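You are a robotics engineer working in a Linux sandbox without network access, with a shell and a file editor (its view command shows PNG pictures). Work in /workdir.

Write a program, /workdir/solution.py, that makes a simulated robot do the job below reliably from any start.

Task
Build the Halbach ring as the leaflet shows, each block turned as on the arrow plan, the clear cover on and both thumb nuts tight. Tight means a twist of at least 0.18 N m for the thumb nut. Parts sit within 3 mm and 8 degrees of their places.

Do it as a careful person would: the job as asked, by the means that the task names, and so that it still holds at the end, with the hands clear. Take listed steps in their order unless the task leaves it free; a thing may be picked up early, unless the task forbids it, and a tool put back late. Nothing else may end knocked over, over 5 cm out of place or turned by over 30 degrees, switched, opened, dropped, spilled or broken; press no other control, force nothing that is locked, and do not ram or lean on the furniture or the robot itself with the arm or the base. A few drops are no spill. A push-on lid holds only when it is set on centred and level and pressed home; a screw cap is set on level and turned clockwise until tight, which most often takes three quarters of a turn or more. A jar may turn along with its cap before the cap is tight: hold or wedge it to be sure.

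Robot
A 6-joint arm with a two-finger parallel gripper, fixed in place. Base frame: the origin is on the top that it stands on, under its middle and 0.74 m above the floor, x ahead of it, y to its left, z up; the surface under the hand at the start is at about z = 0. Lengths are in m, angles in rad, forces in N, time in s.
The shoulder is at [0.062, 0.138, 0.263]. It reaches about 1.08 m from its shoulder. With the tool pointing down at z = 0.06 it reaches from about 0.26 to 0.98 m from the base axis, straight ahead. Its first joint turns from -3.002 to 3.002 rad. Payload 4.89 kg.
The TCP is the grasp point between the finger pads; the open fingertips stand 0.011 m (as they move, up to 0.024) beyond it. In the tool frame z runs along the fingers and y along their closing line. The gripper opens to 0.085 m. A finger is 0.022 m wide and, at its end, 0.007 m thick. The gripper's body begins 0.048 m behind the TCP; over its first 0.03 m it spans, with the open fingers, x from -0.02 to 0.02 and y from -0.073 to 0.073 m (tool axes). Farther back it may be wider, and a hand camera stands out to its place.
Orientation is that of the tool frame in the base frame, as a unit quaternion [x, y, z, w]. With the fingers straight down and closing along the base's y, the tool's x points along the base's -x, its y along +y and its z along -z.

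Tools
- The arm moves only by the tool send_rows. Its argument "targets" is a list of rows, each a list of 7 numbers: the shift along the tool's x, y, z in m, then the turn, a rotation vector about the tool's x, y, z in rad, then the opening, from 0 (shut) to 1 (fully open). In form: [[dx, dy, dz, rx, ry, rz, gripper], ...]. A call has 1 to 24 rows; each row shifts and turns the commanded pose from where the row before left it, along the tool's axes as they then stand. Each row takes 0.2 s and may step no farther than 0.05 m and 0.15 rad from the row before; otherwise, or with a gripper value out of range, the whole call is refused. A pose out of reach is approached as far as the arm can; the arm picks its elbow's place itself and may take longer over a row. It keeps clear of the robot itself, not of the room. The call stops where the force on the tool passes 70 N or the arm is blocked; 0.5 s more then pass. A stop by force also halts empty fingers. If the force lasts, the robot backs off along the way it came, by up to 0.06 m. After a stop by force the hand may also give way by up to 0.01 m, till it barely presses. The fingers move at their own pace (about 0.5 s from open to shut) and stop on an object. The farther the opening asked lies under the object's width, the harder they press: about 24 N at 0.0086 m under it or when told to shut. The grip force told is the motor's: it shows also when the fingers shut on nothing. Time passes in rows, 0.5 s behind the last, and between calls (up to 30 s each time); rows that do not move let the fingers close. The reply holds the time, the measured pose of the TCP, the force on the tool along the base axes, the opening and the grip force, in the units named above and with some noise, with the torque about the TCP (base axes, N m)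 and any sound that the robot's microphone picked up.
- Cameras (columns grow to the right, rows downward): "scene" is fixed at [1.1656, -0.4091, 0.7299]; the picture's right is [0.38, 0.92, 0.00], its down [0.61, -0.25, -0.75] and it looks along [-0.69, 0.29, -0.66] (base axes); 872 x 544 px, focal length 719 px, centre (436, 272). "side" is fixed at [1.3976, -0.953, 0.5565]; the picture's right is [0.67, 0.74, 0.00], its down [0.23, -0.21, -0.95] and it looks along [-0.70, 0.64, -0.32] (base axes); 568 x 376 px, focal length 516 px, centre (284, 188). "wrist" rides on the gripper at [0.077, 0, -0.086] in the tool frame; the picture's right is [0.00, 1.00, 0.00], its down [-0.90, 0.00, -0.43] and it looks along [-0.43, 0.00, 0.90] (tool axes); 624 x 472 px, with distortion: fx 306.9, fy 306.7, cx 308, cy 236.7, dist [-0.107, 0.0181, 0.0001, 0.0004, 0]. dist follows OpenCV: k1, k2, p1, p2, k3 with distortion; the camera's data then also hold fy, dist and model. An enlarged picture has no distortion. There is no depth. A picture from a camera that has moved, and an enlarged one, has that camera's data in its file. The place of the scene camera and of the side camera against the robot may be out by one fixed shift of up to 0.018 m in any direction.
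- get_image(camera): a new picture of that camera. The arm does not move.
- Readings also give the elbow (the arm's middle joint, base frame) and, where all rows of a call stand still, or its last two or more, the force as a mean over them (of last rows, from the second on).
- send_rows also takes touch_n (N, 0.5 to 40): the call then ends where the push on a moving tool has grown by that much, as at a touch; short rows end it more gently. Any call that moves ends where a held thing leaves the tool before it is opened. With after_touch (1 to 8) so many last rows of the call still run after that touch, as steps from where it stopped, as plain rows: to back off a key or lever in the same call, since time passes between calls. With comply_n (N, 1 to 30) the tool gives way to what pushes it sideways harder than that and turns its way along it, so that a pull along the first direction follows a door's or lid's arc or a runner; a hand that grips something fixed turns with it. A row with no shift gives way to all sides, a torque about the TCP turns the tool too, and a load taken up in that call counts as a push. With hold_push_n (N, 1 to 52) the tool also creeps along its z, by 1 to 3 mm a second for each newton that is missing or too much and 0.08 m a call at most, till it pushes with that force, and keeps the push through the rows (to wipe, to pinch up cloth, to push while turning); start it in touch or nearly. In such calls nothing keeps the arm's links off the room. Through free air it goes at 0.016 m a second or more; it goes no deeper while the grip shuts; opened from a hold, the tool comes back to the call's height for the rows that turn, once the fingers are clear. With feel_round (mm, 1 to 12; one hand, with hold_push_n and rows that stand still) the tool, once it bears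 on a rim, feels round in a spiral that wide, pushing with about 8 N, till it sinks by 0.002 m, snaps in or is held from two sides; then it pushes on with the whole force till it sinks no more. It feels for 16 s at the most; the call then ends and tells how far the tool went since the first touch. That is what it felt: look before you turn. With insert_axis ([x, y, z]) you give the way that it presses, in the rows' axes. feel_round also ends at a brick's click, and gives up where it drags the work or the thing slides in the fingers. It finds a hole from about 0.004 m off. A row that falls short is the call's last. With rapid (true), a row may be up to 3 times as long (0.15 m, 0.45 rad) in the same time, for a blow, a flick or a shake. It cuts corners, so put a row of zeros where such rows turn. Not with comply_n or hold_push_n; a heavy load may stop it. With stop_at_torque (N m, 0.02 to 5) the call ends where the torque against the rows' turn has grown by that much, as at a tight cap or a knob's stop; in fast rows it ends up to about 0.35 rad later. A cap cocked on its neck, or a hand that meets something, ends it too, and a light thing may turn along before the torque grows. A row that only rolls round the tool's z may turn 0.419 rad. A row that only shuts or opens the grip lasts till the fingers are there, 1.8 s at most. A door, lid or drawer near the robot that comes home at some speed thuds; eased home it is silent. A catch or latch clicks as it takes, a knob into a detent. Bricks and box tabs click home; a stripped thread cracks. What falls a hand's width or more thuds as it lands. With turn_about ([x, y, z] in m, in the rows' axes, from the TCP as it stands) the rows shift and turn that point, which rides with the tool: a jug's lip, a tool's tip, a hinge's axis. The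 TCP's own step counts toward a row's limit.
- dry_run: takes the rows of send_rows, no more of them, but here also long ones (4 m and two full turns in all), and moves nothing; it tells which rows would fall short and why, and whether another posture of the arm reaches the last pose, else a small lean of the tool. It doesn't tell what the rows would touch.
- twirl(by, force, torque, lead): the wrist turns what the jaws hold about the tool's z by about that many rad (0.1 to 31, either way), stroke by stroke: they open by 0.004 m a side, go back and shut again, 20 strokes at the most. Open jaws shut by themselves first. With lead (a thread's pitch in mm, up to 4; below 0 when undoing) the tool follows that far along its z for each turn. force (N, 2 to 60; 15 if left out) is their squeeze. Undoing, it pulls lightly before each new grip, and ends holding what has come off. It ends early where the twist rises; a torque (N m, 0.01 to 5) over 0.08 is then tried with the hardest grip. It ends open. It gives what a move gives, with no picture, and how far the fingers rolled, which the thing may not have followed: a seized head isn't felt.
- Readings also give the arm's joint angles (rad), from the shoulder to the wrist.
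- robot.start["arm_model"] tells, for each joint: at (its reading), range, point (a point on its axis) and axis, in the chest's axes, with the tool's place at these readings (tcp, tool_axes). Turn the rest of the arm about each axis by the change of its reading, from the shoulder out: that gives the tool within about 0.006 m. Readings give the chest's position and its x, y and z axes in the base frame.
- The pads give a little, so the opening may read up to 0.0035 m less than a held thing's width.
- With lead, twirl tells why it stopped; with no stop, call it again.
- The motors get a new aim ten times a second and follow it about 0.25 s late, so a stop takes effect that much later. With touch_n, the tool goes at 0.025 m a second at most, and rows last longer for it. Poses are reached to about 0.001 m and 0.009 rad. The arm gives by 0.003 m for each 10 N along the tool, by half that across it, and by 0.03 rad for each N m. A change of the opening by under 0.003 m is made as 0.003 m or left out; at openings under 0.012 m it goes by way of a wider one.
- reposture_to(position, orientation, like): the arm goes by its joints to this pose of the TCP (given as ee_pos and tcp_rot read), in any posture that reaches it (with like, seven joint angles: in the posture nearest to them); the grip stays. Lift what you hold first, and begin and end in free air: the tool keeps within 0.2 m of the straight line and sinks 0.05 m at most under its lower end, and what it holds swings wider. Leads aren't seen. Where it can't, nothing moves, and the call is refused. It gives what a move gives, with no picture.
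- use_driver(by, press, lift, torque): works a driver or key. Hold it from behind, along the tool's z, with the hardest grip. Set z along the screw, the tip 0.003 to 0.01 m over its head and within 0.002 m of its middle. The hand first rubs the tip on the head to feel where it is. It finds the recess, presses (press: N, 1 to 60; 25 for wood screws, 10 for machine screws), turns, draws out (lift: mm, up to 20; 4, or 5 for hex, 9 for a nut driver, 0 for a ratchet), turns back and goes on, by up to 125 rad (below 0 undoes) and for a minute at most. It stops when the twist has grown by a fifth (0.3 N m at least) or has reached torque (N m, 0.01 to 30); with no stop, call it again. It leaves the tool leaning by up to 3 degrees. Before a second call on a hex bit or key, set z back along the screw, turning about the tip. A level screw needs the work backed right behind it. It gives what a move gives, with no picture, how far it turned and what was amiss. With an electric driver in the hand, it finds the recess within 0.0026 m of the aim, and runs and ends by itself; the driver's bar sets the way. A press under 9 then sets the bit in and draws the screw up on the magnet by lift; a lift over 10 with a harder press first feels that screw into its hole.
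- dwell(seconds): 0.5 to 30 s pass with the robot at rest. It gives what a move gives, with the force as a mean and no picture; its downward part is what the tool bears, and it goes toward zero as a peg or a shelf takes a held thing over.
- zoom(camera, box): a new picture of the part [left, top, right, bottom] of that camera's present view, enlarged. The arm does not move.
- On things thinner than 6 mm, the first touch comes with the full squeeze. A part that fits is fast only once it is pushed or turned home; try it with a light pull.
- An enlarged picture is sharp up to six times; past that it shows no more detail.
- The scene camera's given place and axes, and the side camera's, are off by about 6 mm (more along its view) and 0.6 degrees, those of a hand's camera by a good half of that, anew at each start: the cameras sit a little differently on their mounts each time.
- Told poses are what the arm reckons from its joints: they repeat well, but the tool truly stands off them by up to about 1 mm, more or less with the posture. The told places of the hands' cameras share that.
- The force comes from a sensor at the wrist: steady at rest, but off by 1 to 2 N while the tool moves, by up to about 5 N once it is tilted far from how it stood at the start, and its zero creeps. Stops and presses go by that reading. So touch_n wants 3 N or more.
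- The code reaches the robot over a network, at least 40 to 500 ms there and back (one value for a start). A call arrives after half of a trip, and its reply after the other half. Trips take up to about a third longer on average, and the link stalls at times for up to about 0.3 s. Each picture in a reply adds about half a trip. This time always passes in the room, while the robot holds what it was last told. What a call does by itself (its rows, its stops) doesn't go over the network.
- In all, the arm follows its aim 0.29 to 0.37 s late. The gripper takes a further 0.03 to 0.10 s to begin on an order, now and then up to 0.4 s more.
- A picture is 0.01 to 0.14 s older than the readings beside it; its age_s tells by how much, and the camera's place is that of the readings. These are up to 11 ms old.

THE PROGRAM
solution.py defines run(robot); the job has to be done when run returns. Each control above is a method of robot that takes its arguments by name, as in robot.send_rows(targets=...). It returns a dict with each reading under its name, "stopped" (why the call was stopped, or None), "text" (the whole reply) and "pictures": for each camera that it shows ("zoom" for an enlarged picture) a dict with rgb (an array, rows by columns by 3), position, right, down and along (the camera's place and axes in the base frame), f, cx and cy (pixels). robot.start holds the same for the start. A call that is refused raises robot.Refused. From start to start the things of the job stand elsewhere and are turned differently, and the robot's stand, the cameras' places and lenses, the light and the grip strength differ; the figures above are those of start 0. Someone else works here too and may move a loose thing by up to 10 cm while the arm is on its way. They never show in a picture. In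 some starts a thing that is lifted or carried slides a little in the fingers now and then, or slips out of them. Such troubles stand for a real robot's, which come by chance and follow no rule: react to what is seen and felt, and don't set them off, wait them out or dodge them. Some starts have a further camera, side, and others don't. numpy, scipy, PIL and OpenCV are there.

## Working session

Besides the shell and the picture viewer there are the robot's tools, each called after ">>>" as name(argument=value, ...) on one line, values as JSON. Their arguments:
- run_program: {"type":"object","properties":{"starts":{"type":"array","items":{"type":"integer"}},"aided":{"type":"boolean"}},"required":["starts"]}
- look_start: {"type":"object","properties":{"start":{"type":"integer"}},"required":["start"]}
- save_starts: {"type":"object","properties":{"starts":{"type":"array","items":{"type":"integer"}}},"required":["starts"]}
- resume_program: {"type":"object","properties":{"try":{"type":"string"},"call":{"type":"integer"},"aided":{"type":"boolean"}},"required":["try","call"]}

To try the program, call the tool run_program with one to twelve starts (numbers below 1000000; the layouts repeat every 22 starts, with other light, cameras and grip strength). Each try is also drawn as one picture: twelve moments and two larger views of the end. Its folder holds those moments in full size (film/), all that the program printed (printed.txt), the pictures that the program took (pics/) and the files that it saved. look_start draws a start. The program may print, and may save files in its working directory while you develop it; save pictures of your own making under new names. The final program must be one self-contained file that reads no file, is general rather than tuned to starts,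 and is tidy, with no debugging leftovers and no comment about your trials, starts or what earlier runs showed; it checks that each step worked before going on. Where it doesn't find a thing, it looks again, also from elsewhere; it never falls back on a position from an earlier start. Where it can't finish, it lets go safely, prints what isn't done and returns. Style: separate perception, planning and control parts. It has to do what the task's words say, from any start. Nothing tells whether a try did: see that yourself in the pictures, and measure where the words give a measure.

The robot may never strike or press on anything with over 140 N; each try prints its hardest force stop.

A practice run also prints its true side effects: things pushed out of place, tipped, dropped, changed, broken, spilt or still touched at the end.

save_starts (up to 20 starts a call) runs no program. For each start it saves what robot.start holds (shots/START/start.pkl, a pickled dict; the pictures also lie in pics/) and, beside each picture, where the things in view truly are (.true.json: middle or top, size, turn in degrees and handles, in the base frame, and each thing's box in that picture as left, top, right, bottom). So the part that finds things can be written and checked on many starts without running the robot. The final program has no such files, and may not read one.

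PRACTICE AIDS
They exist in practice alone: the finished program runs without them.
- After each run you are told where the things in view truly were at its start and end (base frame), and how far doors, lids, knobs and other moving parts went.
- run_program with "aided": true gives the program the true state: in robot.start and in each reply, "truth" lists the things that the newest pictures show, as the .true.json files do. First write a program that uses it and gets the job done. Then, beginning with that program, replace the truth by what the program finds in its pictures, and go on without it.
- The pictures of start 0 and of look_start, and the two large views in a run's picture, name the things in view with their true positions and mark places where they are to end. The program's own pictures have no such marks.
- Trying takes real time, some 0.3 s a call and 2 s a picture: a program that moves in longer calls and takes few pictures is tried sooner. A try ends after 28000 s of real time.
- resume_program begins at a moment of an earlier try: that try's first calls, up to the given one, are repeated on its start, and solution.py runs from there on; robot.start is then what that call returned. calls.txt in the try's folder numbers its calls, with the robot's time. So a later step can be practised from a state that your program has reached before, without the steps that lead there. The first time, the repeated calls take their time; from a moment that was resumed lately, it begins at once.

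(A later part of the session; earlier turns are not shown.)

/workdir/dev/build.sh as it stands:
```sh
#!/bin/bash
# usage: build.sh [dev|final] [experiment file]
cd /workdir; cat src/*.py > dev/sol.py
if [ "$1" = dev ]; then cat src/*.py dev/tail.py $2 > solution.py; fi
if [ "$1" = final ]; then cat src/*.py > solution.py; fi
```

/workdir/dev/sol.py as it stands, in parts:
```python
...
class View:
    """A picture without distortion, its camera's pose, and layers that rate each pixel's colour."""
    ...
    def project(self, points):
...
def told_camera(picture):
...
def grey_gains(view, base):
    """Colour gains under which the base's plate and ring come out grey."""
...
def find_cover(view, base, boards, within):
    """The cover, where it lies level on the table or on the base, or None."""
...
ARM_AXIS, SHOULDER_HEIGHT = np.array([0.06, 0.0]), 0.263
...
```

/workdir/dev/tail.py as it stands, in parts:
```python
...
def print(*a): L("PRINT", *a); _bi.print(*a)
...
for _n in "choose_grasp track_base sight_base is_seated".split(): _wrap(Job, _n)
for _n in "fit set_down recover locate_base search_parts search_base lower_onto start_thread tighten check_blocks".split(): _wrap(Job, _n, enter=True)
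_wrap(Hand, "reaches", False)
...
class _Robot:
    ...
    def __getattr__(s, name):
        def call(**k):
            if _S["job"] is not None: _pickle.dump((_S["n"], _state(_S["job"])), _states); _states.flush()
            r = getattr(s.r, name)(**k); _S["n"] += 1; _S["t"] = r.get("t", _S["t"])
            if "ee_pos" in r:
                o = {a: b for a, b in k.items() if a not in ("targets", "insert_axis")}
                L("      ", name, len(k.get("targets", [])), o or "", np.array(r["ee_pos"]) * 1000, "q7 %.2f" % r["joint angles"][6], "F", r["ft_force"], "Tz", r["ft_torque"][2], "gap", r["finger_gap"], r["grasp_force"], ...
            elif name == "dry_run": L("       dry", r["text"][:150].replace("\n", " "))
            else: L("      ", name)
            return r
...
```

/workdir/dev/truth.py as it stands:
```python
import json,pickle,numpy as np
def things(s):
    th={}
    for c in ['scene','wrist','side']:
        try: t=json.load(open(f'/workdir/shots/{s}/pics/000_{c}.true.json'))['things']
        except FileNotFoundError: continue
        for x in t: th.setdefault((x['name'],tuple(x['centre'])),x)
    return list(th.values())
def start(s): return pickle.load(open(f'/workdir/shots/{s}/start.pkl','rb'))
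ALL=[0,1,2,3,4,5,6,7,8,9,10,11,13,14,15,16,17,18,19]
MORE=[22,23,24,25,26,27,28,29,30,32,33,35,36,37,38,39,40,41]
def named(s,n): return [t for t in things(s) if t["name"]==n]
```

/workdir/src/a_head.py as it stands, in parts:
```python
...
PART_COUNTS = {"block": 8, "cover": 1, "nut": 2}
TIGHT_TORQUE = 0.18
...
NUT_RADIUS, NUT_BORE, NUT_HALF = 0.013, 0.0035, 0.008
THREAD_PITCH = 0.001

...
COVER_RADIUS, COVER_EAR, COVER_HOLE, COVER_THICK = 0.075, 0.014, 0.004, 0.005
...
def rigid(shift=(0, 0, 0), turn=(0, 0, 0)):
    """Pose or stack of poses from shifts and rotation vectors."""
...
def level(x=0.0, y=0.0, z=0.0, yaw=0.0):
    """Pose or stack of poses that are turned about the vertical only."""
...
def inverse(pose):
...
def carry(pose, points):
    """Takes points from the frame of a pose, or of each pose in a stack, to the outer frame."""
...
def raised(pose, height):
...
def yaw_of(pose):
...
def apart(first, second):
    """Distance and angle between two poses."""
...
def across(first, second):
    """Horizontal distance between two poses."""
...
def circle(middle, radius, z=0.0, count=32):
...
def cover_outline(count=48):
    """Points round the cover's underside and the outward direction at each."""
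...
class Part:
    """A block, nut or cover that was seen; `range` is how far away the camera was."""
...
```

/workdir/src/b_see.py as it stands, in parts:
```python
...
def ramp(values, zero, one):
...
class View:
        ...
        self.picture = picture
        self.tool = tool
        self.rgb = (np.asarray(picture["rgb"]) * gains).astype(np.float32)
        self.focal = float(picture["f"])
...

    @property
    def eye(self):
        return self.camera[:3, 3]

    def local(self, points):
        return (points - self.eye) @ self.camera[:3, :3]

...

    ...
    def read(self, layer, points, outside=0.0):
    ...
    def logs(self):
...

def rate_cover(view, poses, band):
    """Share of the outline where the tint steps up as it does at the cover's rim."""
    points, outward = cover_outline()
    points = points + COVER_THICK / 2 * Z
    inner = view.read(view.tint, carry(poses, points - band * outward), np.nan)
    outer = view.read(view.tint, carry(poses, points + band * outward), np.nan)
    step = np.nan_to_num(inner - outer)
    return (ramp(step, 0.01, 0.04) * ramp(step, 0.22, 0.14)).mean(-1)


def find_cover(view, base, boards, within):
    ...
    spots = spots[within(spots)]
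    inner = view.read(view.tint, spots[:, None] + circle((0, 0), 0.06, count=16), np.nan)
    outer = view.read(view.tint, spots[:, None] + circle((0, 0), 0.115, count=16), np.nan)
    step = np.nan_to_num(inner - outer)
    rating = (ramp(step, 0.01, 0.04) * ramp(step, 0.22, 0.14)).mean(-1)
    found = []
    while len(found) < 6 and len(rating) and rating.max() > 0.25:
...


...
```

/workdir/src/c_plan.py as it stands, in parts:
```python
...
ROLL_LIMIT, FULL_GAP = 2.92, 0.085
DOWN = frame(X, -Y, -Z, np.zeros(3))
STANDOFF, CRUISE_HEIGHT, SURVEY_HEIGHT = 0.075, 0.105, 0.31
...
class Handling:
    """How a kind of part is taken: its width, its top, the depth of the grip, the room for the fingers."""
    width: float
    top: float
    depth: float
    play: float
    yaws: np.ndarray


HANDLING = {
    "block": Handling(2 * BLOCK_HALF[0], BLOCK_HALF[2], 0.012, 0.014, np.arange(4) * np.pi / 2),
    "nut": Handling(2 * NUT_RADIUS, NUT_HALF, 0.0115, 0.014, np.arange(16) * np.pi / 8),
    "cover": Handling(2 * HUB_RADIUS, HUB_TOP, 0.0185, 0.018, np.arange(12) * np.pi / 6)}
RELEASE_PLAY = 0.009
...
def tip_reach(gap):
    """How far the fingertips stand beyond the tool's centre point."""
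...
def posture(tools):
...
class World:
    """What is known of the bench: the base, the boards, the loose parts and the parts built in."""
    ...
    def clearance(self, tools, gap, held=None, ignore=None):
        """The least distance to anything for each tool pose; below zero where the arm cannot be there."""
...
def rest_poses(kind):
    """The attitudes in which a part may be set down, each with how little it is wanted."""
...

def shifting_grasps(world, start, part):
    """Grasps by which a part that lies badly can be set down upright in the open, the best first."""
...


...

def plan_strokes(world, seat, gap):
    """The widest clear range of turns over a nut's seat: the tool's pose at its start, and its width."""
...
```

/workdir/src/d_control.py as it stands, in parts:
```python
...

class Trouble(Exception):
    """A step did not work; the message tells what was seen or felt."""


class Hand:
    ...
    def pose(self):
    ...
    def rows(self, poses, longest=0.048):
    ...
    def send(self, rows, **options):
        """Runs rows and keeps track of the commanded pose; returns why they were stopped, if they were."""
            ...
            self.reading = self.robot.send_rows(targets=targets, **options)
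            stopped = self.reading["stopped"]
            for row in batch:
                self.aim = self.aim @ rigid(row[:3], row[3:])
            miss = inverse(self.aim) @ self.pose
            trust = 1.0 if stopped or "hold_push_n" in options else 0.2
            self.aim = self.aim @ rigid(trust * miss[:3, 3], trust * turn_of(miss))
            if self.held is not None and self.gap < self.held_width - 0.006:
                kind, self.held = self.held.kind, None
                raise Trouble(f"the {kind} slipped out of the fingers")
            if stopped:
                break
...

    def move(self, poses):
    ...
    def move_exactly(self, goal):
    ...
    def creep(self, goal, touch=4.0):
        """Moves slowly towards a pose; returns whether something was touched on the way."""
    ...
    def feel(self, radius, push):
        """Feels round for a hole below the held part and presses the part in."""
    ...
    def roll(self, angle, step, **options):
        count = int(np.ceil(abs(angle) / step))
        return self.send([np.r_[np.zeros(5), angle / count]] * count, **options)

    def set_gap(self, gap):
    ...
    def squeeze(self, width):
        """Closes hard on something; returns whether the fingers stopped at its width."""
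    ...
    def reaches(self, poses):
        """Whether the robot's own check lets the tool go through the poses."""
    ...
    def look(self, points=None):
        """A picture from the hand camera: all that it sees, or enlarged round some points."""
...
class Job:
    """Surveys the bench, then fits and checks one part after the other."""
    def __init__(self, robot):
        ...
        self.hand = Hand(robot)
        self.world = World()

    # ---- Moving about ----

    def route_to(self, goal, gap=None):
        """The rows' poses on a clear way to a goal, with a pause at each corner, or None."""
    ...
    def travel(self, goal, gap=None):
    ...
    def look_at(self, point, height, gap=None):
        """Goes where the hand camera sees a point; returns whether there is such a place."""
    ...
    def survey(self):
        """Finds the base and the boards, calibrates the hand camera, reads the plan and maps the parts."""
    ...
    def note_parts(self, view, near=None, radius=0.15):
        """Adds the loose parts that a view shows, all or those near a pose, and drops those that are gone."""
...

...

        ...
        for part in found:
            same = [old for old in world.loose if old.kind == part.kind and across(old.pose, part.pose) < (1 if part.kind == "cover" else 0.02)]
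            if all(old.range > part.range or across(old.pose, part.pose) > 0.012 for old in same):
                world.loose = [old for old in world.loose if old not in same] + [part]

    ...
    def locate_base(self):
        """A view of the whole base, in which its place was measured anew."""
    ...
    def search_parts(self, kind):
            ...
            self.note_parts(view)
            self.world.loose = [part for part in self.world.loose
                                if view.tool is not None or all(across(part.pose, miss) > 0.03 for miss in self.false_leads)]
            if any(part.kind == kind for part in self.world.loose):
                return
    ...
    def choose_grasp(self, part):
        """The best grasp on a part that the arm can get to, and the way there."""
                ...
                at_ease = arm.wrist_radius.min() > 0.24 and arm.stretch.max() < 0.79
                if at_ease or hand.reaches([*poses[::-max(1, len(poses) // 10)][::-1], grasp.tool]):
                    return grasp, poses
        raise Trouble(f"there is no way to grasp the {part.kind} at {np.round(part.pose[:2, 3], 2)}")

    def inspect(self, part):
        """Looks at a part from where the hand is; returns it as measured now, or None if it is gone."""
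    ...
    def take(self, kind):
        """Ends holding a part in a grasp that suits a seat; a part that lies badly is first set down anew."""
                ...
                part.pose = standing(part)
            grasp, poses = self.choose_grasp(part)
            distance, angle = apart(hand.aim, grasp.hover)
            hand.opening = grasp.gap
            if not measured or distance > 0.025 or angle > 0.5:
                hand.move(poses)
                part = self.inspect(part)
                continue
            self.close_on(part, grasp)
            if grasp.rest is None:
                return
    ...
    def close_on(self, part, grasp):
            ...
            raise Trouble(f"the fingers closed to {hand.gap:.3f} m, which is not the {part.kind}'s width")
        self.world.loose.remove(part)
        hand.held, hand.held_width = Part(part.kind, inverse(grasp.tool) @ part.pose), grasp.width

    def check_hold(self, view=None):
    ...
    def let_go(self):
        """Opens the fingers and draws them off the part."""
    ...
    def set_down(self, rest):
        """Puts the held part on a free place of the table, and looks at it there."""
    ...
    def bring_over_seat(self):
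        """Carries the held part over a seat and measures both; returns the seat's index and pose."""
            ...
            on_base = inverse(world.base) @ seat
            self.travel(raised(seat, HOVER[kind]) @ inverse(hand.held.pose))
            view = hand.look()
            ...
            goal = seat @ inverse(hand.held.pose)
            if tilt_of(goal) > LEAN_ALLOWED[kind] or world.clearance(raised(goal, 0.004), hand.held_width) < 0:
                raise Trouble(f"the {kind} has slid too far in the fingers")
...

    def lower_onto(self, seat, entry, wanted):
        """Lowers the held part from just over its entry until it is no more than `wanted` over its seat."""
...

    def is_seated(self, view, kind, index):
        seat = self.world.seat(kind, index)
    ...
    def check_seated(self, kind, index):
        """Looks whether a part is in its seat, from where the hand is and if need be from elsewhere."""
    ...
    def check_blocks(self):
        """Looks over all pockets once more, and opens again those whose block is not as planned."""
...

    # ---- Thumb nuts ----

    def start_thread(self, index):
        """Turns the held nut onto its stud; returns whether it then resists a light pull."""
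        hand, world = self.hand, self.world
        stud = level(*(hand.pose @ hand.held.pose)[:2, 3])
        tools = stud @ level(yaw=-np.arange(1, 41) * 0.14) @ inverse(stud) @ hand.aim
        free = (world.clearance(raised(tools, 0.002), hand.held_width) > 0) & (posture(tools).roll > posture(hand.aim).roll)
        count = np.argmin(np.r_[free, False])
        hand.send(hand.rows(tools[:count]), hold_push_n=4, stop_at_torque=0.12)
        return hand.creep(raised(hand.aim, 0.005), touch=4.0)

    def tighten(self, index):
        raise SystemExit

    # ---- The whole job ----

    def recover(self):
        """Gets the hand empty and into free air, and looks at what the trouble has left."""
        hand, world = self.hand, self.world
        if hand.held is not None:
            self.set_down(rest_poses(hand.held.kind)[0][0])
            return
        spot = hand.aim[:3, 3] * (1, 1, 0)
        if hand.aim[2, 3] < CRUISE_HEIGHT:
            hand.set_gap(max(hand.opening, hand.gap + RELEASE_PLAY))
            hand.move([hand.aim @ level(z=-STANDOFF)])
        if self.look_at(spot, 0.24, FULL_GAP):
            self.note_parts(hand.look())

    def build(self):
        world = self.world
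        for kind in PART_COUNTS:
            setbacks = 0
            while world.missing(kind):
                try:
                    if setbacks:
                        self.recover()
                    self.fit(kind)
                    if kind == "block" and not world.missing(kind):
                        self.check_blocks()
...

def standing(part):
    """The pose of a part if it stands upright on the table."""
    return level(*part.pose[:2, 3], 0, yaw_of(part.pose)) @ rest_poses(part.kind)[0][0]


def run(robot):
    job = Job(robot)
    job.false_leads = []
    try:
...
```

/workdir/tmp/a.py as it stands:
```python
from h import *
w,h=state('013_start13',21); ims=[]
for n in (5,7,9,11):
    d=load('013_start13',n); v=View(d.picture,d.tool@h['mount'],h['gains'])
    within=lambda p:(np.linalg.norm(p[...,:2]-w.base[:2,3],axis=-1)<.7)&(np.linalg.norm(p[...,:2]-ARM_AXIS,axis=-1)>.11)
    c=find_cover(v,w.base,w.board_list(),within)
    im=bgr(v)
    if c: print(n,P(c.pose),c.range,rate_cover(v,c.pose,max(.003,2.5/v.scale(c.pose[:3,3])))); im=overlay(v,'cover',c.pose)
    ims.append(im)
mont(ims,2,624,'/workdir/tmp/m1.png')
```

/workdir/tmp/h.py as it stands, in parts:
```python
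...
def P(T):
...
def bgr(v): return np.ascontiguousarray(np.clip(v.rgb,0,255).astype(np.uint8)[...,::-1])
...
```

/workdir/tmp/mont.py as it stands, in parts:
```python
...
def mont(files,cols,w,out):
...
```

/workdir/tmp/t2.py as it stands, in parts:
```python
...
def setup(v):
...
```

View /workdir/tmp/m1.png

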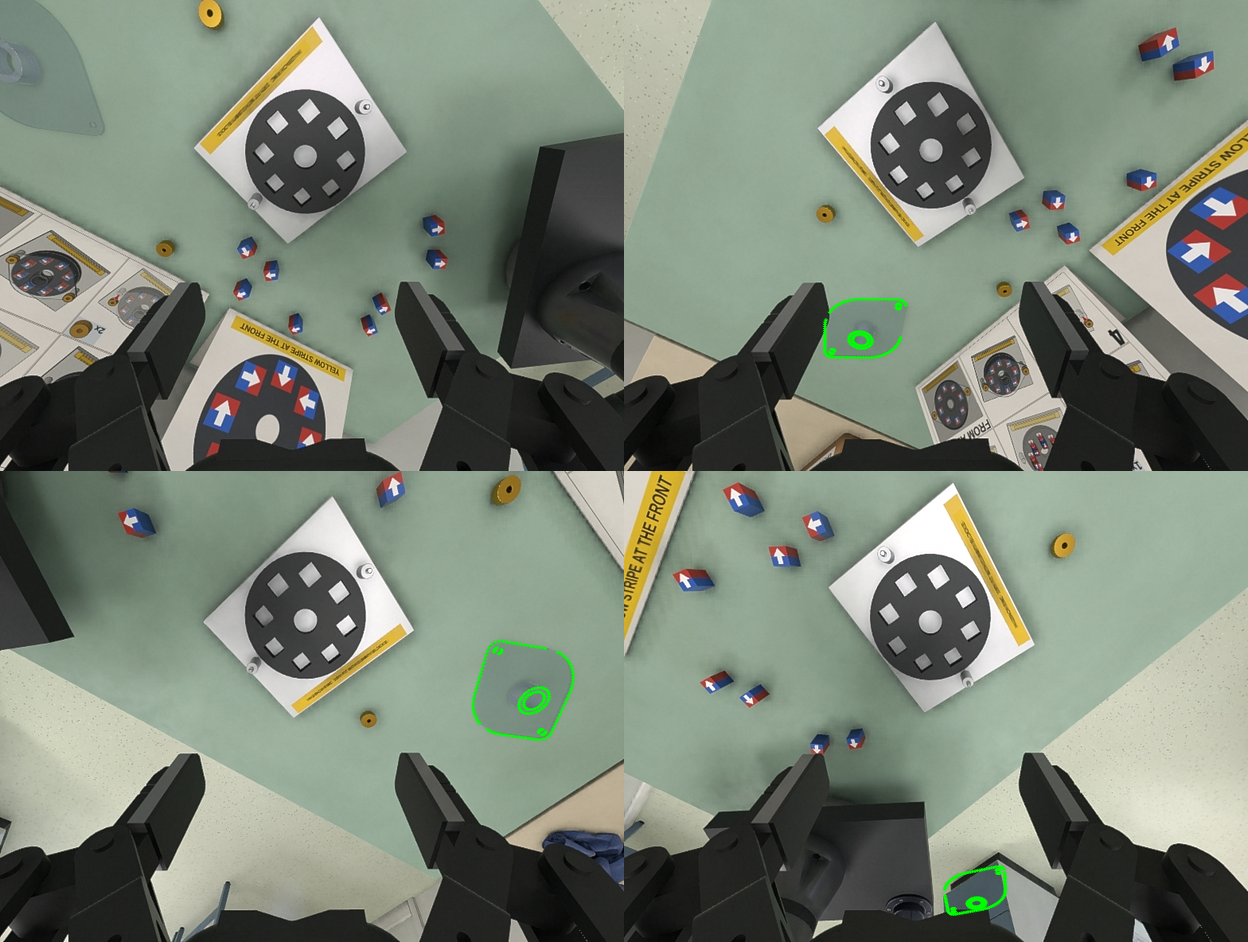

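```bash
cd /workdir; python - <<'EOF'
import re
def sub(path, old, new, count=1):
    s=open(path).read(); assert old in s, (path, old); open(path,'w').write(s.replace(old,new,count))
B='src/b_see.py'; C='src/c_plan.py'; D='src/d_control.py'
sub(B,'''def rate_cover(view, poses, band):
    """Share of the outline where the tint steps up as it does at the cover's rim."""
    points, outward = cover_outline()
    points = points + COVER_THICK / 2 * Z
    inner = view.read(view.tint, carry(poses, points - band * outward), np.nan)
    outer = view.read(view.tint, carry(poses, points + band * outward), np.nan)
    step = np.nan_to_num(inner - outer)
    return (ramp(step, 0.01, 0.04) * ramp(step, 0.22, 0.14)).mean(-1)
''','''def rate_rim(view, inner, outer):
    """Share of the pairs of points where the inner one is a little bluer and about as bright."""
    tint, light = (np.nan_to_num(view.read(layer, inner, np.nan) - view.read(layer, outer, np.nan))
                   for layer in (view.tint, view.logs[1]))
    return (ramp(tint, 0.01, 0.04) * ramp(tint, 0.22, 0.14) * ramp(light, -0.6, -0.35)).mean(-1)


def rate_cover(view, poses, band):
    points, outward = cover_outline()
    points = points + COVER_THICK / 2 * Z
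    return rate_rim(view, carry(poses, points - band * outward), carry(poses, points + band * outward))
''')
sub(B,'''    inner = view.read(view.tint, spots[:, None] + circle((0, 0), 0.06, count=16), np.nan)
    outer = view.read(view.tint, spots[:, None] + circle((0, 0), 0.115, count=16), np.nan)
    step = np.nan_to_num(inner - outer)
    rating = (ramp(step, 0.01, 0.04) * ramp(step, 0.22, 0.14)).mean(-1)
''','''    rating = rate_rim(view, *(spots[:, None] + circle((0, 0), radius, count=16) for radius in (0.06, 0.115)))
''')
s=open(C).read(); s=s[:s.index('def plan_strokes')]+'''def plan_strokes(world, nut, roll):
    """The clear range of the wrist's roll over a nut, nearest to a roll: the tool's pose at its start, and its width."""
    way = HANDLING["nut"]
    grip = nut @ level(z=way.top - way.depth + tip_reach(way.width)) @ DOWN
    rolls = np.arange(-ROLL_LIMIT + 0.1, ROLL_LIMIT - 0.1, 0.1)
    tools = grip @ level(yaw=rolls - posture(grip).roll)
    clear = np.r_[False, world.clearance(tools, way.width + RELEASE_PLAY) > 0, False]
    ranges = np.flatnonzero(np.diff(clear)).reshape(-1, 2) - (0, 1)
    if len(ranges) == 0:
        return None, 0.0
    first, last = min(ranges, key=lambda ends: abs(np.clip(roll, *rolls[ends]) - roll))
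    return tools[first], rolls[last] - rolls[first]


'''; open(C,'w').write(s)
sub(C,'''    """How a kind of part is taken: its width, its top, the depth of the grip, the room for the fingers."""
    width: float
    top: float
    depth: float
    play: float
    yaws: np.ndarray
''','''    """How a kind of part is taken and fitted."""
    width: float        # between the pads
    top: float          # over the part's own origin
    depth: float        # of the fingertips under the top
    play: float         # by which the open fingers are wider
    yaws: np.ndarray    # of the grips that suit it
    hover: float        # over the seat, while both are measured
    entry: float        # over the seat, where it first meets the base
    home: float         # over the seat, at most, when it has gone in
    lean: float         # of the tool at the seat, at most
''')
sub(C,'''0.012, 0.014, np.arange(4) * np.pi / 2),''','''0.012, 0.014, np.arange(4) * np.pi / 2, 0.056, 0.016, 0.004, 0.3),''')
sub(C,'''0.0115, 0.014, np.arange(16) * np.pi / 8),''','''0.0115, 0.014, np.arange(16) * np.pi / 8, 0.03, 0.007, 0.0063, 0.1),''')
sub(C,'''0.0185, 0.018, np.arange(12) * np.pi / 6)}''','''0.0185, 0.018, np.arange(12) * np.pi / 6, 0.03, 0.012, 0.003, 0.25)}''')
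sub(C,'''def shifting_grasps''','''def standing(part):
    """The pose of a part if it stands upright on the table."""
    return level(*part.pose[:2, 3], 0, yaw_of(part.pose)) @ rest_poses(part.kind)[0][0]


def shifting_grasps''')

sub(D,'''            stopped = self.reading["stopped"]
            for row in batch:
                self.aim = self.aim @ rigid(row[:3], row[3:])
            miss = inverse(self.aim) @ self.pose
            trust = 1.0 if stopped or "hold_push_n" in options else 0.2
''','''            stopped = self.reading["stopped"]
            for row in batch:
                self.aim = self.aim @ rigid(row[:3], row[3:])
            pushing = "hold_push_n" in options
            distance, angle = apart(self.aim, self.pose)
            if not stopped and ("out of reach" in self.reading["text"] or not pushing and (distance > 0.012 or angle > 0.07)):
                stopped = "the arm fell short of its aim"
            miss = inverse(self.aim) @ self.pose
            trust = 1.0 if stopped or pushing else 0.2
''')
sub(D,'''    @property
    def twist(self):
        """The torque on the tool about the vertical; it rises as a nut resists being tightened."""
        return self.reading["ft_torque"][2]

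''','')
sub(D,'''        count = int(np.ceil(abs(angle) / step))
        return self.send([np.r_[np.zeros(5), angle / count]] * count, **options)
''','''        """Turns the tool about its own axis; returns whether it was stopped by the torque."""
        count = int(abs(angle) / step) + 1
        stopped = self.send([np.r_[np.zeros(5), angle / count]] * count, **options)
        if stopped and "torque" not in stopped:
            raise Trouble(f"a turn was stopped: {stopped}")
        return bool(stopped)
''')
sub(D,'''        self.world = World()

''','''        self.world = World()
        self.false_leads = []
        self.threaded = None

''')
sub(D,'''            same = [old for old in world.loose if old.kind == part.kind and across(old.pose, part.pose) < (1 if part.kind == "cover" else 0.02)]
            if all(old.range > part.range or across(old.pose, part.pose) > 0.012 for old in same):
''','''            if part.range > 0.5 and any(across(part.pose, miss) < 0.03 for miss in self.false_leads):
                continue
            same = [old for old in world.loose
                    if old.kind == part.kind and across(old.pose, part.pose) < (0.14 if part.kind == "cover" else 0.02)]
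            if all(old.range > part.range or across(old.pose, part.pose) > 0.012 for old in same):
''')
sub(D,'''            self.world.loose = [part for part in self.world.loose
                                if view.tool is not None or all(across(part.pose, miss) > 0.03 for miss in self.false_leads)]
''','')
sub(D,'''                if at_ease or hand.reaches([*poses[::-max(1, len(poses) // 10)][::-1], grasp.tool]):
                    return grasp, poses
        raise Trouble(f"there is no way to grasp the {part.kind} at {np.round(part.pose[:2, 3], 2)}")
''','''                if at_ease or hand.reaches([*poses[::-max(1, len(poses) // 10)][::-1], grasp.tool]):
                    return grasp, poses
        return None, None
''')
sub(D,'''            grasp, poses = self.choose_grasp(part)
            distance''','''            grasp, poses = self.choose_grasp(part)
            if grasp is None:
                if measured or not self.look_at(part.pose[:3, 3], 0.17):
                    world.loose.remove(part)
                    self.false_leads.append(part.pose)
                    raise Trouble(f"there is no way to grasp the {kind} at {np.round(part.pose[:2, 3], 2)}")
                part = self.inspect(part)
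                continue
            distance''')
sub(D,'''        self.world.loose.remove(part)
        hand.held, hand.held_width = Part(part.kind, inverse(grasp.tool) @ part.pose), grasp.width
''','''        self.world.loose.remove(part)
        hand.held, hand.held_width = Part(part.kind, inverse(grasp.tool) @ part.pose), grasp.width
''')
s=open(D).read()
s=s.replace('HOVER[kind]','HANDLING[kind].hover').replace('LEAN_ALLOWED[kind]','HANDLING[kind].lean')
a=s.index('    def lower_onto'); b=s.index('    def is_seated')
s=s[:a]+'''    def lower_onto(self, seat):
        """Lowers the held part into a seat, feeling for the way in if need be; returns whether it went in."""
        hand = self.hand
        way = HANDLING[hand.held.kind]
        goal = seat @ inverse(hand.held.pose)
        hand.move([raised(goal, max(hand.aim[2, 3] - goal[2, 3], way.entry + 0.004))])
        hand.move_exactly(raised(goal, way.entry + 0.004))
        hand.creep(raised(goal, -0.002))
        if hand.pose[2, 3] - goal[2, 3] > way.home:
            hand.feel(radius=3, push=8)
        return hand.pose[2, 3] - goal[2, 3] < way.home

    def place(self, kind):
        """Takes a part and brings it into a seat, still holding it; returns the seat's index."""
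        self.take(kind)
        for _ in range(3):
            index, seat = self.bring_over_seat()
            if self.lower_onto(seat) and (kind != "nut" or self.start_thread()):
                return index
            self.hand.move([raised(self.hand.aim, HANDLING[kind].hover)])
        raise Trouble(f"the {kind} did not go into its seat")

    def fit(self, kind):
        """Builds one more part in, and checks it."""
        if kind != "nut":
            index = self.place(kind)
        else:
            if self.threaded is None:
                self.threaded = self.place(kind)
            else:
                self.return_to_nut(self.threaded)
            index = self.threaded
            self.tighten(index)
        self.let_go()
        self.world.done.add((kind, index))
        self.check_seated(kind, index)
        self.threaded = None

'''+s[b:]
s=s[:s.index('    # ---- Thumb nuts')]+'''    # ---- Thumb nuts ----

    def start_thread(self):
        """Turns the held nut onto its stud; returns whether it then resists a light pull."""
        hand, world = self.hand, self.world
        stud = level(*(hand.pose @ hand.held.pose)[:2, 3])
        tools = stud @ level(yaw=-np.arange(1, 41) * 0.14) @ inverse(stud) @ hand.aim
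        free = (world.clearance(raised(tools, 0.002), hand.held_width) > 0) & (posture(tools).roll > posture(hand.aim).roll)
        count = np.argmin(np.r_[free, False])
        hand.send(hand.rows(tools[:count]), hold_push_n=4, stop_at_torque=0.12)
        return hand.creep(raised(hand.aim, 0.005), touch=4.0)

    def return_to_nut(self, index):
        """Brings the open fingers back round a nut that is on its stud."""
        hand, world = self.hand, self.world
        self.locate_base()
        way = HANDLING["nut"]
        tool = plan_strokes(world, raised(world.seat("nut", index), 0.002), 0.0)[0]
        if tool is None:
            raise Trouble("there is no room to turn the nut")
        self.travel(raised(tool, 0.03), way.width + way.play)
        if hand.creep(tool):
            raise Trouble("the fingers touched something before they were round the nut")

    def grip_anew(self, nut):
        """Opens, winds the wrist back and grips the nut again; returns how far it can then be turned."""
        hand = self.hand
        width = HANDLING["nut"].width
        start, span = plan_strokes(self.world, nut, posture(hand.aim).roll)
        if span < 0.5:
            raise Trouble("there is no room to turn the nut")
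        hand.set_gap(width + RELEASE_PLAY)
        hand.roll(posture(start).roll - posture(hand.aim).roll, FAST_ROLL)
        hand.move([start])
        if not hand.squeeze(width):
            self.threaded = None
            raise Trouble("the nut is not on its stud")
        return span

    def tighten(self, index):
        """Runs the nut down stroke by stroke, feels that it bears the twist asked for, and pulls it up."""
        hand = self.hand
        hand.held = None
        seat = self.world.seat("nut", index)
        turned = 0.0

        def nut():
            return raised(seat, max(NUT_TRAVEL - THREAD_PITCH * turned / (2 * np.pi), 0))

        for _ in range(40):
            span = self.grip_anew(nut())
            start = posture(hand.aim).roll
            resists = hand.roll(span, FAST_ROLL, stop_at_torque=0.12)
            turned += posture(hand.aim).roll - start
            if resists:
                span = self.grip_anew(nut())
                if hand.roll(min(span / 2, 1.4), SLOW_ROLL, stop_at_torque=TIGHT_TORQUE + 0.015):
                    hand.roll(min(span / 2, 2.0), 2 * SLOW_ROLL)
                    return
            if THREAD_PITCH * turned / (2 * np.pi) > 2 * NUT_TRAVEL:
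                break
        raise Trouble("the nut does not come tight")

    # ---- The whole job ----

    def free_hand(self):
        """Puts down what the hand holds, or else draws the fingers out from among the things."""
        hand = self.hand
        if hand.held is not None:
            self.set_down(rest_poses(hand.held.kind)[0][0])
        elif hand.aim[2, 3] < CRUISE_HEIGHT:
            hand.set_gap(max(hand.opening, hand.gap + RELEASE_PLAY))
            hand.move([hand.aim @ level(z=-STANDOFF)])

    def recover(self):
        """Frees the hand and looks at what a setback has left."""
        spot = self.hand.aim[:3, 3] * (1, 1, 0)
        self.free_hand()
        if self.look_at(spot, 0.24, FULL_GAP):
            self.note_parts(self.hand.look())

    def build(self):
        world = self.world
        for kind in PART_COUNTS:
            setbacks = 0
            while world.missing(kind):
                try:
                    if setbacks:
                        self.recover()
                    self.fit(kind)
                    if kind == "block" and not world.missing(kind):
                        self.check_blocks()
                    setbacks = 0
                except Trouble as trouble:
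                    print(f"Setback: {trouble}.")
                    setbacks += 1
                    if setbacks > 6:
                        raise
            world.loose = [part for part in world.loose if part.kind != kind]

    def withdraw(self):
        """Leaves the hand empty, open and well above the work."""
        hand = self.hand
        try:
            self.free_hand()
            self.travel(raised(hand.aim, max(0.25 - hand.aim[2, 3], 0)), FULL_GAP)
        except (Trouble, self.robot.Refused) as trouble:
            print(f"The hand could not be withdrawn: {trouble}.")

    def report(self):
        missing = [f"{len(self.world.missing(kind))} {kind}(s)" for kind in PART_COUNTS if self.world.missing(kind)]
        print(f"Not done: {', '.join(missing)} still to be fitted." if missing else "The ring is built and both nuts are tight.")


def run(robot):
    job = Job(robot)
    try:
        job.survey()
        job.build()
    except (Trouble, robot.Refused) as trouble:
        print(f"Giving up: {trouble}.")
    job.withdraw()
    job.report()
'''
s=s.replace('''class Trouble(Exception):''','''FAST_ROLL, SLOW_ROLL = 0.41, 0.06


class Trouble(Exception):''')
open(D,'w').write(s)
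sub('src/a_head.py','THREAD_PITCH = 0.001','THREAD_PITCH, NUT_TRAVEL = 0.001, 0.005')
sub('dev/tail.py','job.false_leads = []','job.false_leads = []; job.threaded = None')
sub('dev/tail.py','"fit set_down','"fit return_to_nut set_down')
sub('dev/tail.py','''(r["stopped"] or "")[:110]''','''(r["stopped"] or "")[:90], *[l[:150] for l in r["text"].split("\\n") if "out of reach" in l or "heard" in l or "sound" in l or "microph" in l]''')
EOF
dev/build.sh dev; cd tmp; python a.py; cd ..; python tmp/t2.py 2>&1 | grep -o "^[0-9]* [a-z]*\|| c .*" | paste - - | head -40
```

```text
7 [756.9 -413.3 0.0 y123.4 t0.0] 0.569695929112246 0.7525924
9 [756.2 -413.0 0.0 y121.7 t0.0] 0.5491394282800528 0.8385591
0 	| c 1/1 e6 y2 0.2s
4 	| c 0/1 e0 y0 0.2s
5 	| c 1/1 e10 y1 0.2s
14 	| c 1/1 e3 y1 0.2s
16 	| c 1/1 e7 y0 0.3s
23 	| c 1/1 e2 y0 0.2s
24 	| c 1/1 e0 y1 0.2s
27 	| c 0/1 e0 y0 0.2s
36 	| c 1/1 e18 y3 0.2s
37 	| c 1/1 e6 y2 0.2s
0 high	| c 1/1 e2 y1 0.2s
2 high	| c 1/1 e6 y1 0.3s
3 high	| c 0/0 e0 y0 0.3s
6 high	| c 0/0 e0 y0 0.3s
6 base	| c 0/0 e0 y0 0.2s
6 arrow	| c 0/0 e0 y0 0.0s
6 thumb	| c 0/0 e0 y0 0.0s
6 clear	| c 1/1 e7 y0 0.2s
14 high	| c 0/0 e0 y0 0.2s
14 base	| c 0/0 e0 y0 0.1s
14 arrow	| c 0/0 e0 y0 0.0s
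14 thumb	| c 0/0 e0 y0 0.0s
14 clear	| c 1/1 e9 y5 0.1s
16 high	| c 0/0 e0 y0 0.2s
```

```bash
cd /workdir; cat > tmp/b.py <<'EOF'
from h import *
import sol
from truth import *
import t2
ims=[]
for s in ALL+MORE:
    st=start(s); v=View(st['pictures']['scene'],told_camera(st['pictures']['scene'])); boards,base=t2.setup(v)
    if base is None: print(s,'no base'); continue
    v=View(v.picture,v.camera,grey_gains(v,base))
    within=lambda p:(np.linalg.norm(p[...,:2]-base[:2,3],axis=-1)<.7)&(np.linalg.norm(p[...,:2]-ARM_AXIS,axis=-1)>.11)
    c=find_cover(v,base,boards,within); t=named(s,'clear cover')
    if not t: print(s,'no truth',c and P(c.pose)); continue
    t=t[0]; d=None if c is None else np.linalg.norm(c.pose[:2,3]-t['centre'][:2])
    if d is None or d>.04:
        print(s,t['centre'],d,np.linalg.norm(base[:2,3]-t['centre'][:2])); p=v.project(np.array(t['centre'])).astype(int)
        im=np.pad(bgr(v),((80,80),(100,100),(0,0))); 
        if 0<=p[0]<v.size[0] and 0<=p[1]<v.size[1]: ims.append(im[p[1]:p[1]+160,p[0]:p[0]+200])
mont(ims,4,300,'/workdir/tmp/m1.png')
EOF
python tmp/b.py
```

```text
4 [0.349, -0.093, 0.014] None 0.256797376034205
8 [0.288, -0.152, 0.014] 0.048681654221508906 0.23142906507970987
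26 [0.349, -0.093, 0.014] None 0.2649597199540037
27 [0.183, -0.299, 0.014] None 0.30034086043758845
28 [0.217, -0.256, 0.014] 0.041485522914964025 0.21355639957835612
35 [0.758, -0.408, 0.014] 0.04477063170038551 0.4006972599683366
40 [0.194, -0.338, 0.014] 0.0462371642766564 0.21108888134771794
```

>>> run_program(starts=[0,1,2,3], aided=true)

```text
start 0: the program ran to its end; ended at 500 s after 322 calls; force stops 0; side effects: none; picture: runs/016_start0/film.png
truly, at the start (base frame, m): ring base middle [0.508, -0.068, 0.029], turned -2.0 degrees; arrow block middle [0.268, -0.042, 0.016], turned 6.0 degrees; arrow block middle [0.343, -0.048, 0.016], turned 134.0 degrees; arrow block middle [0.587, -0.218, 0.016], turned 119.0 degrees; arrow block middle [0.153, -0.29, 0.016], turned 95.0 degrees; arrow block middle [0.208, -0.176, 0.016], turned -148.0 degrees; arrow block middle [0.357, -0.246, 0.016], turned 81.0 degrees; arrow block middle [0.334, 0.022, 0.016], turned -94.0 degrees; arrow block middle [0.359, -0.127, 0.016], turned 66.0 degrees; clear cover middle [0.73, -0.045, 0.014], turned 90.0 degrees; thumb nut middle [0.844, -0.018, 0.008], turned 150.0 degrees; thumb nut middle [0.595, -0.277, 0.008], turned -162.0 degrees; leaflet middle [0.684, 0.199, 0.133], turned -5.0 degrees; arrow plan middle [0.276, 0.2, 0.133], turned 0.0 degrees
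truly, at the end (base frame, m): ring base middle [0.507, -0.068, 0.029], turned -2.0 degrees; arrow block middle [0.51, -0.002, 0.03], turned -2.0 degrees; arrow block middle [0.564, -0.06, 0.03], turned 178.0 degrees; arrow block middle [0.546, -0.099, 0.03], turned 88.0 degrees; arrow block middle [0.549, -0.019, 0.03], turned -93.0 degrees; arrow block middle [0.452, -0.056, 0.03], turned 178.0 degrees; arrow block middle [0.506, -0.114, 0.03], turned -2.0 degrees; arrow block middle [0.466, -0.096, 0.03], turned -93.0 degrees; arrow block middle [0.469, -0.016, 0.03], turned 87.0 degrees; clear cover middle [0.508, -0.058, 0.06], turned -3.0 degrees; thumb nut middle [0.602, -0.062, 0.059], turned 115.0 degrees; thumb nut middle [0.414, -0.054, 0.059], turned 20.0 degrees; leaflet middle [0.684, 0.199, 0.133], turned -5.0 degrees; arrow plan middle [0.276, 0.2, 0.133], turned 0.0 degrees
The ring is built and both nuts are tight.

start 1: the program ran to its end; ended at 526 s after 320 calls; force stops 0; side effects: none; picture: runs/016_start1/film.png
truly, at the start (base frame, m): ring base middle [0.202, 0.403, 0.029], turned 77.0 degrees; arrow block middle [0.345, 0.641, 0.016], turned 85.0 degrees; arrow block middle [0.252, 0.719, 0.016], turned 19.0 degrees; arrow block middle [0.201, 0.605, 0.016], turned -77.0 degrees; arrow block middle [0.367, 0.346, 0.016], turned 108.0 degrees; arrow block middle [0.316, 0.563, 0.016], turned -174.0 degrees; arrow block middle [0.272, 0.617, 0.016], turned -9.0 degrees; arrow block middle [-0.008, 0.527, 0.016], turned 101.0 degrees; arrow block middle [0.429, 0.36, 0.016], turned 6.0 degrees; clear cover middle [0.343, 0.094, 0.014], turned 81.0 degrees; thumb nut middle [0.223, 0.131, 0.008], turned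 -171.0 degrees; thumb nut middle [0.209, -0.109, 0.008], turned 143.0 degrees
truly, at the end (base frame, m): ring base middle [0.202, 0.402, 0.029], turned 77.0 degrees; arrow block middle [0.247, 0.392, 0.03], turned 77.0 degrees; arrow block middle [0.18, 0.35, 0.03], turned -103.0 degrees; arrow block middle [0.206, 0.459, 0.03], turned -103.0 degrees; arrow block middle [0.24, 0.434, 0.03], turned 167.0 degrees; arrow block middle [0.145, 0.374, 0.03], turned 167.0 degrees; arrow block middle [0.138, 0.418, 0.03], turned 77.0 degrees; arrow block middle [0.163, 0.452, 0.03], turned -13.0 degrees; arrow block middle [0.222, 0.357, 0.03], turned -13.0 degrees; clear cover middle [0.193, 0.405, 0.06], turned 77.0 degrees; thumb nut middle [0.172, 0.313, 0.059], turned 135.0 degrees; thumb nut middle [0.214, 0.496, 0.059], turned -81.0 degrees; arrow plan middle [0.535, 0.587, 0.133], turned -80.0 degrees
Setback: the fingers closed to 0.008 m, which is not the block's width.
The ring is built and both nuts are tight.

start 2: the program ran to its end; ended at 179 s after 108 calls; force stops 0; side effects: none; picture: runs/016_start2/film.png
truly, at the start (base frame, m): ring base middle [0.27, -0.504, 0.029], turned -90.0 degrees; arrow block middle [-0.001, -0.368, 0.016], turned -86.0 degrees; arrow block middle [0.18, -0.126, 0.016], turned 51.0 degrees; arrow block middle [0.232, -0.263, 0.016], turned 136.0 degrees; arrow block middle [0.346, -0.311, 0.016], turned -17.0 degrees; arrow block middle [0.076, -0.468, 0.016], turned 164.0 degrees; arrow block middle [0.366, -0.247, 0.016], turned 61.0 degrees; arrow block middle [0.081, -0.29, 0.016], turned 76.0 degrees; arrow block middle [0.233, -0.191, 0.016], turned 170.0 degrees; clear cover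 middle [0.209, -0.779, 0.014], turned 3.0 degrees; thumb nut middle [0.114, -0.658, 0.008], turned 124.0 degrees; thumb nut middle [0.084, -0.516, 0.008], turned -86.0 degrees; arrow plan middle [0.504, -0.232, 0.133], turned -90.0 degrees
truly, at the end (base frame, m): ring base middle [0.27, -0.504, 0.029], turned -90.0 degrees; arrow block middle [-0.001, -0.368, 0.016], turned -86.0 degrees; arrow block middle [0.18, -0.126, 0.016], turned 51.0 degrees; arrow block middle [0.241, -0.544, 0.03], turned 0.0 degrees; arrow block middle [0.319, -0.465, 0.03], turned 0.0 degrees; arrow block middle [0.24, -0.465, 0.03], turned -180.0 degrees; arrow block middle [0.223, -0.504, 0.03], turned -90.0 degrees; arrow block middle [0.319, -0.544, 0.03], turned 180.0 degrees; arrow block middle [0.233, -0.191, 0.016], turned 170.0 degrees; clear cover middle [0.209, -0.779, 0.014], turned 3.0 degrees; thumb nut middle [0.114, -0.658, 0.008], turned 124.0 degrees; thumb nut middle [0.084, -0.516, 0.008], turned -86.0 degrees
Setback: a move was stopped: the arm fell short of its aim.
Setback: a move was stopped: the arm fell short of its aim.
Setback: a move was stopped: the arm fell short of its aim.
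Setback: a move was stopped: the arm fell short of its aim.
Setback: a move was stopped: the arm fell short of its aim.
Setback: a move was stopped: the arm fell short of its aim.
Setback: a move was stopped: the arm fell short of its aim.
Giving up: a move was stopped: the arm fell short of its aim.
The hand could not be withdrawn: a move was stopped: the arm fell short of its aim.
Not done: 3 block(s), 1 cover(s), 2 nut(s) still to be fitted.

start 3: the program ran to its end; ended at 402 s after 260 calls; force stops 0; side effects: none; picture: runs/016_start3/film.png
truly, at the start (base frame, m): ring base middle [0.436, 0.228, 0.029], turned 117.0 degrees; arrow block middle [0.707, 0.205, 0.016], turned -26.0 degrees; arrow block middle [0.581, 0.319, 0.016], turned -23.0 degrees; arrow block middle [0.671, 0.282, 0.016], turned -15.0 degrees; arrow block middle [0.537, 0.539, 0.016], turned -97.0 degrees; arrow block middle [0.71, 0.348, 0.016], turned 119.0 degrees; arrow block middle [0.613, 0.054, 0.016], turned 99.0 degrees; arrow block middle [0.758, 0.188, 0.016], turned 95.0 degrees; arrow block middle [0.789, 0.421, 0.016], turned -124.0 degrees; clear cover middle [0.337, -0.078, 0.014], turned -45.0 degrees; thumb nut middle [0.29, -0.212, 0.008], turned 109.0 degrees; thumb nut middle [0.237, 0.086, 0.008], turned 89.0 degrees; arrow plan middle [0.831, 0.068, 0.133], turned -139.0 degrees; leaflet middle [0.55, -0.244, 0.133], turned -133.0 degrees
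truly, at the end (base frame, m): ring base middle [0.435, 0.228, 0.029], turned 117.0 degrees; arrow block middle [0.409, 0.171, 0.03], turned -153.0 degrees; arrow block middle [0.452, 0.174, 0.03], turned -63.0 degrees; arrow block middle [0.373, 0.241, 0.03], turned 27.0 degrees; arrow block middle [0.401, 0.273, 0.03], turned -62.0 degrees; arrow block middle [0.444, 0.277, 0.03], turned -153.0 degrees; arrow block middle [0.477, 0.249, 0.03], turned 117.0 degrees; arrow block middle [0.376, 0.198, 0.03], turned 117.0 degrees; arrow block middle [0.48, 0.206, 0.03], turned 27.0 degrees; clear cover middle [0.426, 0.223, 0.06], turned -63.0 degrees; thumb nut middle [0.29, -0.212, 0.008], turned 109.0 degrees; thumb nut middle [0.384, 0.308, 0.059], turned 2.0 degrees; arrow plan middle [0.831, 0.068, 0.133], turned -139.0 degrees; leaflet middle [0.55, -0.244, 0.133], turned -133.0 degrees
Setback: there is no way to grasp the nut at [0.72 0.08].
Setback: there is no way to grasp the nut at [0.69 0.06].
Setback: there is no way to grasp the nut at [0.69 0.06].
Setback: there is no way to grasp the nut at [0.69 0.06].
Setback: there is no way to grasp the nut at [0.69 0.06].
Setback: there is no way to grasp the nut at [0.69 0.06].
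Setback: there is no way to grasp the nut at [0.69 0.06].
Giving up: there is no way to grasp the nut at [0.69 0.06].
Not done: 1 nut(s) still to be fitted.
```

```bash
cd /workdir; cat > dev/lg.sh <<'EOF'
#!/bin/bash
# lg.sh run from to [width]
awk -v a=$2 -v b=$3 '$1>=a && $1<=b' /workdir/runs/$1/log.txt | sed 's/; the commanded pose.*//; s/  */ /g' | cut -c1-${4:-230}
EOF
chmod +x dev/lg.sh; grep -n PRINT runs/016_start2/log.txt | head -3; dev/lg.sh 016_start2 90 108 330; ls runs/016_start2 | grep -v view
```

```text
228:101   171   13 PRINT Setback: a move was stopped: the arm fell short of its aim.
231:102   172   13 PRINT Setback: a move was stopped: the arm fell short of its aim.
234:103   174   13 PRINT Setback: a move was stopped: the arm fell short of its aim.
 90 148 13 send_rows 1 [ 365.4 -246.4 43. ] q7 -2.09 F [0.5, -0.3, 0.3] Tz -0.01 gap 0.02 31.4 
 91 154 13 send_rows 24 [ 223.7 -504.4 113.5] q7 0.06 F [-0.2, -0.3, -0.5] Tz 0.02 gap 0.02 31.4 
 92 154 13 zoom
 92 154 13 base fit [279.7 -504.4 -0.0 y-90.0 t0.0] 0.74
 92 154 13 track_base -> True
 93 154 13 zoom
 93 154 13 measure_held block[-0.0 -0.0 27.3 y90.0 t180.0] -> ([1.1 0.1 26.4 y89.7 t179.2] 0.8214)
 93 154 13 > lower_onto [223.7 -504.4 30.0 y-0.0 t0.0]
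 94 156 13 send_rows 1 [ 224.1 -505.3 113.4] q7 0.07 F [0.1, 0.2, -0.5] Tz 0.01 gap 0.02 31.4 
 95 157 13 send_rows 1 [ 223.3 -505.5 76.1] q7 0.07 F [-0.1, 0.2, 0.2] Tz 0.0 gap 0.02 31.6 
 96 158 13 send_rows 6 {'touch_n': 4.0} [ 223.4 -504.8 71.3] q7 0.07 F [0.2, 0.9, -0.7] Tz -0.01 gap 0.02 31.8 stopped in row 4: the force on the tool changed by as much as was asked; the commanded pos 
 97 166 13 send_rows 5 {'hold_push_n': 8, 'feel_round': 3} [ 223.1 -503.6 57.1] q7 0.06 F [0.4, -0.3, 1.1] Tz 0.0 gap 0.02 30.9 stopped in row 5: it sank and bears again, or is held from two sides
 97 166 13 lower_onto -> True
 98 167 13 send_rows 1 [ 223.2 -503.6 57.1] q7 0.06 F [-0.7, 0.3, 0.0] Tz -0.01 gap 0.0288 0.1 
 99 168 13 send_rows 2 [ 222. -501.5 131.9] q7 0.06 F [-0.3, 0.2, -0.1] Tz -0.03 gap 0.0288 0.1 
100 168 13 zoom
100 168 13 measure_seated block [223.7 -504.4 30.0 y-0.0 t0.0] [279.7 -504.4 0.0 y-90.0 t0.0] -> ([223.3 -504.1 30.5 y-0.1 t0.2] True)
100 168 13 is_seated block 6 -> True
100 168 13 > fit block
100 168 13 choose_grasp block[-1.3 -367.2 16.0 y7.2 t0.0] -> (grasp[-1.3 -367.2 43.3 y97.2 t180.0] n6)
101 171 13 send_rows 6 [ 66.5 -407.5 122.9] q7 -0.41 F [0.4, -0.6, -0.1] Tz 0.0 gap 0.034 0.1 out of reach, approached as far as the arm can: row 5 (row 5: the arm would meet the robot's body; short by 0.035 m and 0.017 rad) 
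101 171 13 PRINT Setback: a move was stopped: the arm fell short of its aim.
101 171 13 > recover 
102 172 13 send_rows 3 [ 66.7 -407.4 123.8] q7 -0.40 F [0.5, -0.3, -0.3] Tz 0.01 gap 0.0848 0.0 out of reach, approached as far as the arm can: row 1 (row 1: the arm would meet the robot's body; short by 0.039 m and 0.035 rad) 
102 172 13 PRINT Setback: a move was stopped: the arm fell short of its aim.
102 172 13 > recover 
103 174 13 send_rows 3 [ 66.7 -407.4 123.8] q7 -0.40 F [0.7, -0.6, -0.3] Tz 0.01 gap 0.0848 0.0 out of reach, approached as far as the arm can: row 1 (row 1: the arm would meet the robot's body; short by 0.04 m and 0.035 rad) 
103 174 13 PRINT Setback: a move was stopped: the arm fell short of its aim.
103 174 13 > recover 
104 175 13 send_rows 3 [ 66.7 -407.4 123.8] q7 -0.40 F [0.6, -0.1, -0.3] Tz 0.01 gap 0.0848 0.0 out of reach, approached as far as the arm can: row 1 (row 1: the arm would meet the robot's body; short by 0.04 m and 0.035 rad) 
104 175 13 PRINT Setback: a move was stopped: the arm fell short of its aim.
104 175 13 > recover 
105 176 13 send_rows 3 [ 66.7 -407.4 123.8] q7 -0.40 F [0.6, -0.3, -0.2] Tz 0.01 gap 0.0848 0.1 out of reach, approached as far as the arm can: row 1 (row 1: the arm would meet the robot's body; short by 0.04 m and 0.035 rad) 
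105 176 13 PRINT Setback: a move was stopped: the arm fell short of its aim.
105 176 13 > recover 
106 177 13 send_rows 3 [ 66.7 -407.4 123.8] q7 -0.40 F [0.6, -0.3, -0.2] Tz 0.01 gap 0.0848 0.0 out of reach, approached as far as the arm can: row 1 (row 1: the arm would meet the robot's body; short by 0.04 m and 0.035 rad) 
106 177 13 PRINT Setback: a move was stopped: the arm fell short of its aim.
106 177 13 > recover 
107 178 13 send_rows 3 [ 66.7 -407.4 123.8] q7 -0.40 F [0.4, -0.4, -0.5] Tz 0.01 gap 0.0848 0.1 out of reach, approached as far as the arm can: row 1 (row 1: the arm would meet the robot's body; short by 0.04 m and 0.035 rad) 
107 178 13 PRINT Setback: a move was stopped: the arm fell short of its aim.
107 178 13 PRINT Giving up: a move was stopped: the arm fell short of its aim.
108 179 13 send_rows 3 [ 66.6 -406.9 126. ] q7 -0.40 F [-0.4, 0.6, -0.1] Tz 0.0 gap 0.0848 0.1 out of reach, approached as far as the arm can: row 1 (row 1: the arm would meet the robot's body; short by 0.041 m and 0.0 rad) 
108 179 13 PRINT The hand could not be withdrawn: a move was stopped: the arm fell short of its aim.
108 179 13 PRINT Not done: 3 block(s), 1 cover(s), 2 nut(s) still to be fitted.
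calls.txt
film
film.png
log.txt
pics
printed.txt
solution.py
states.pkl
```

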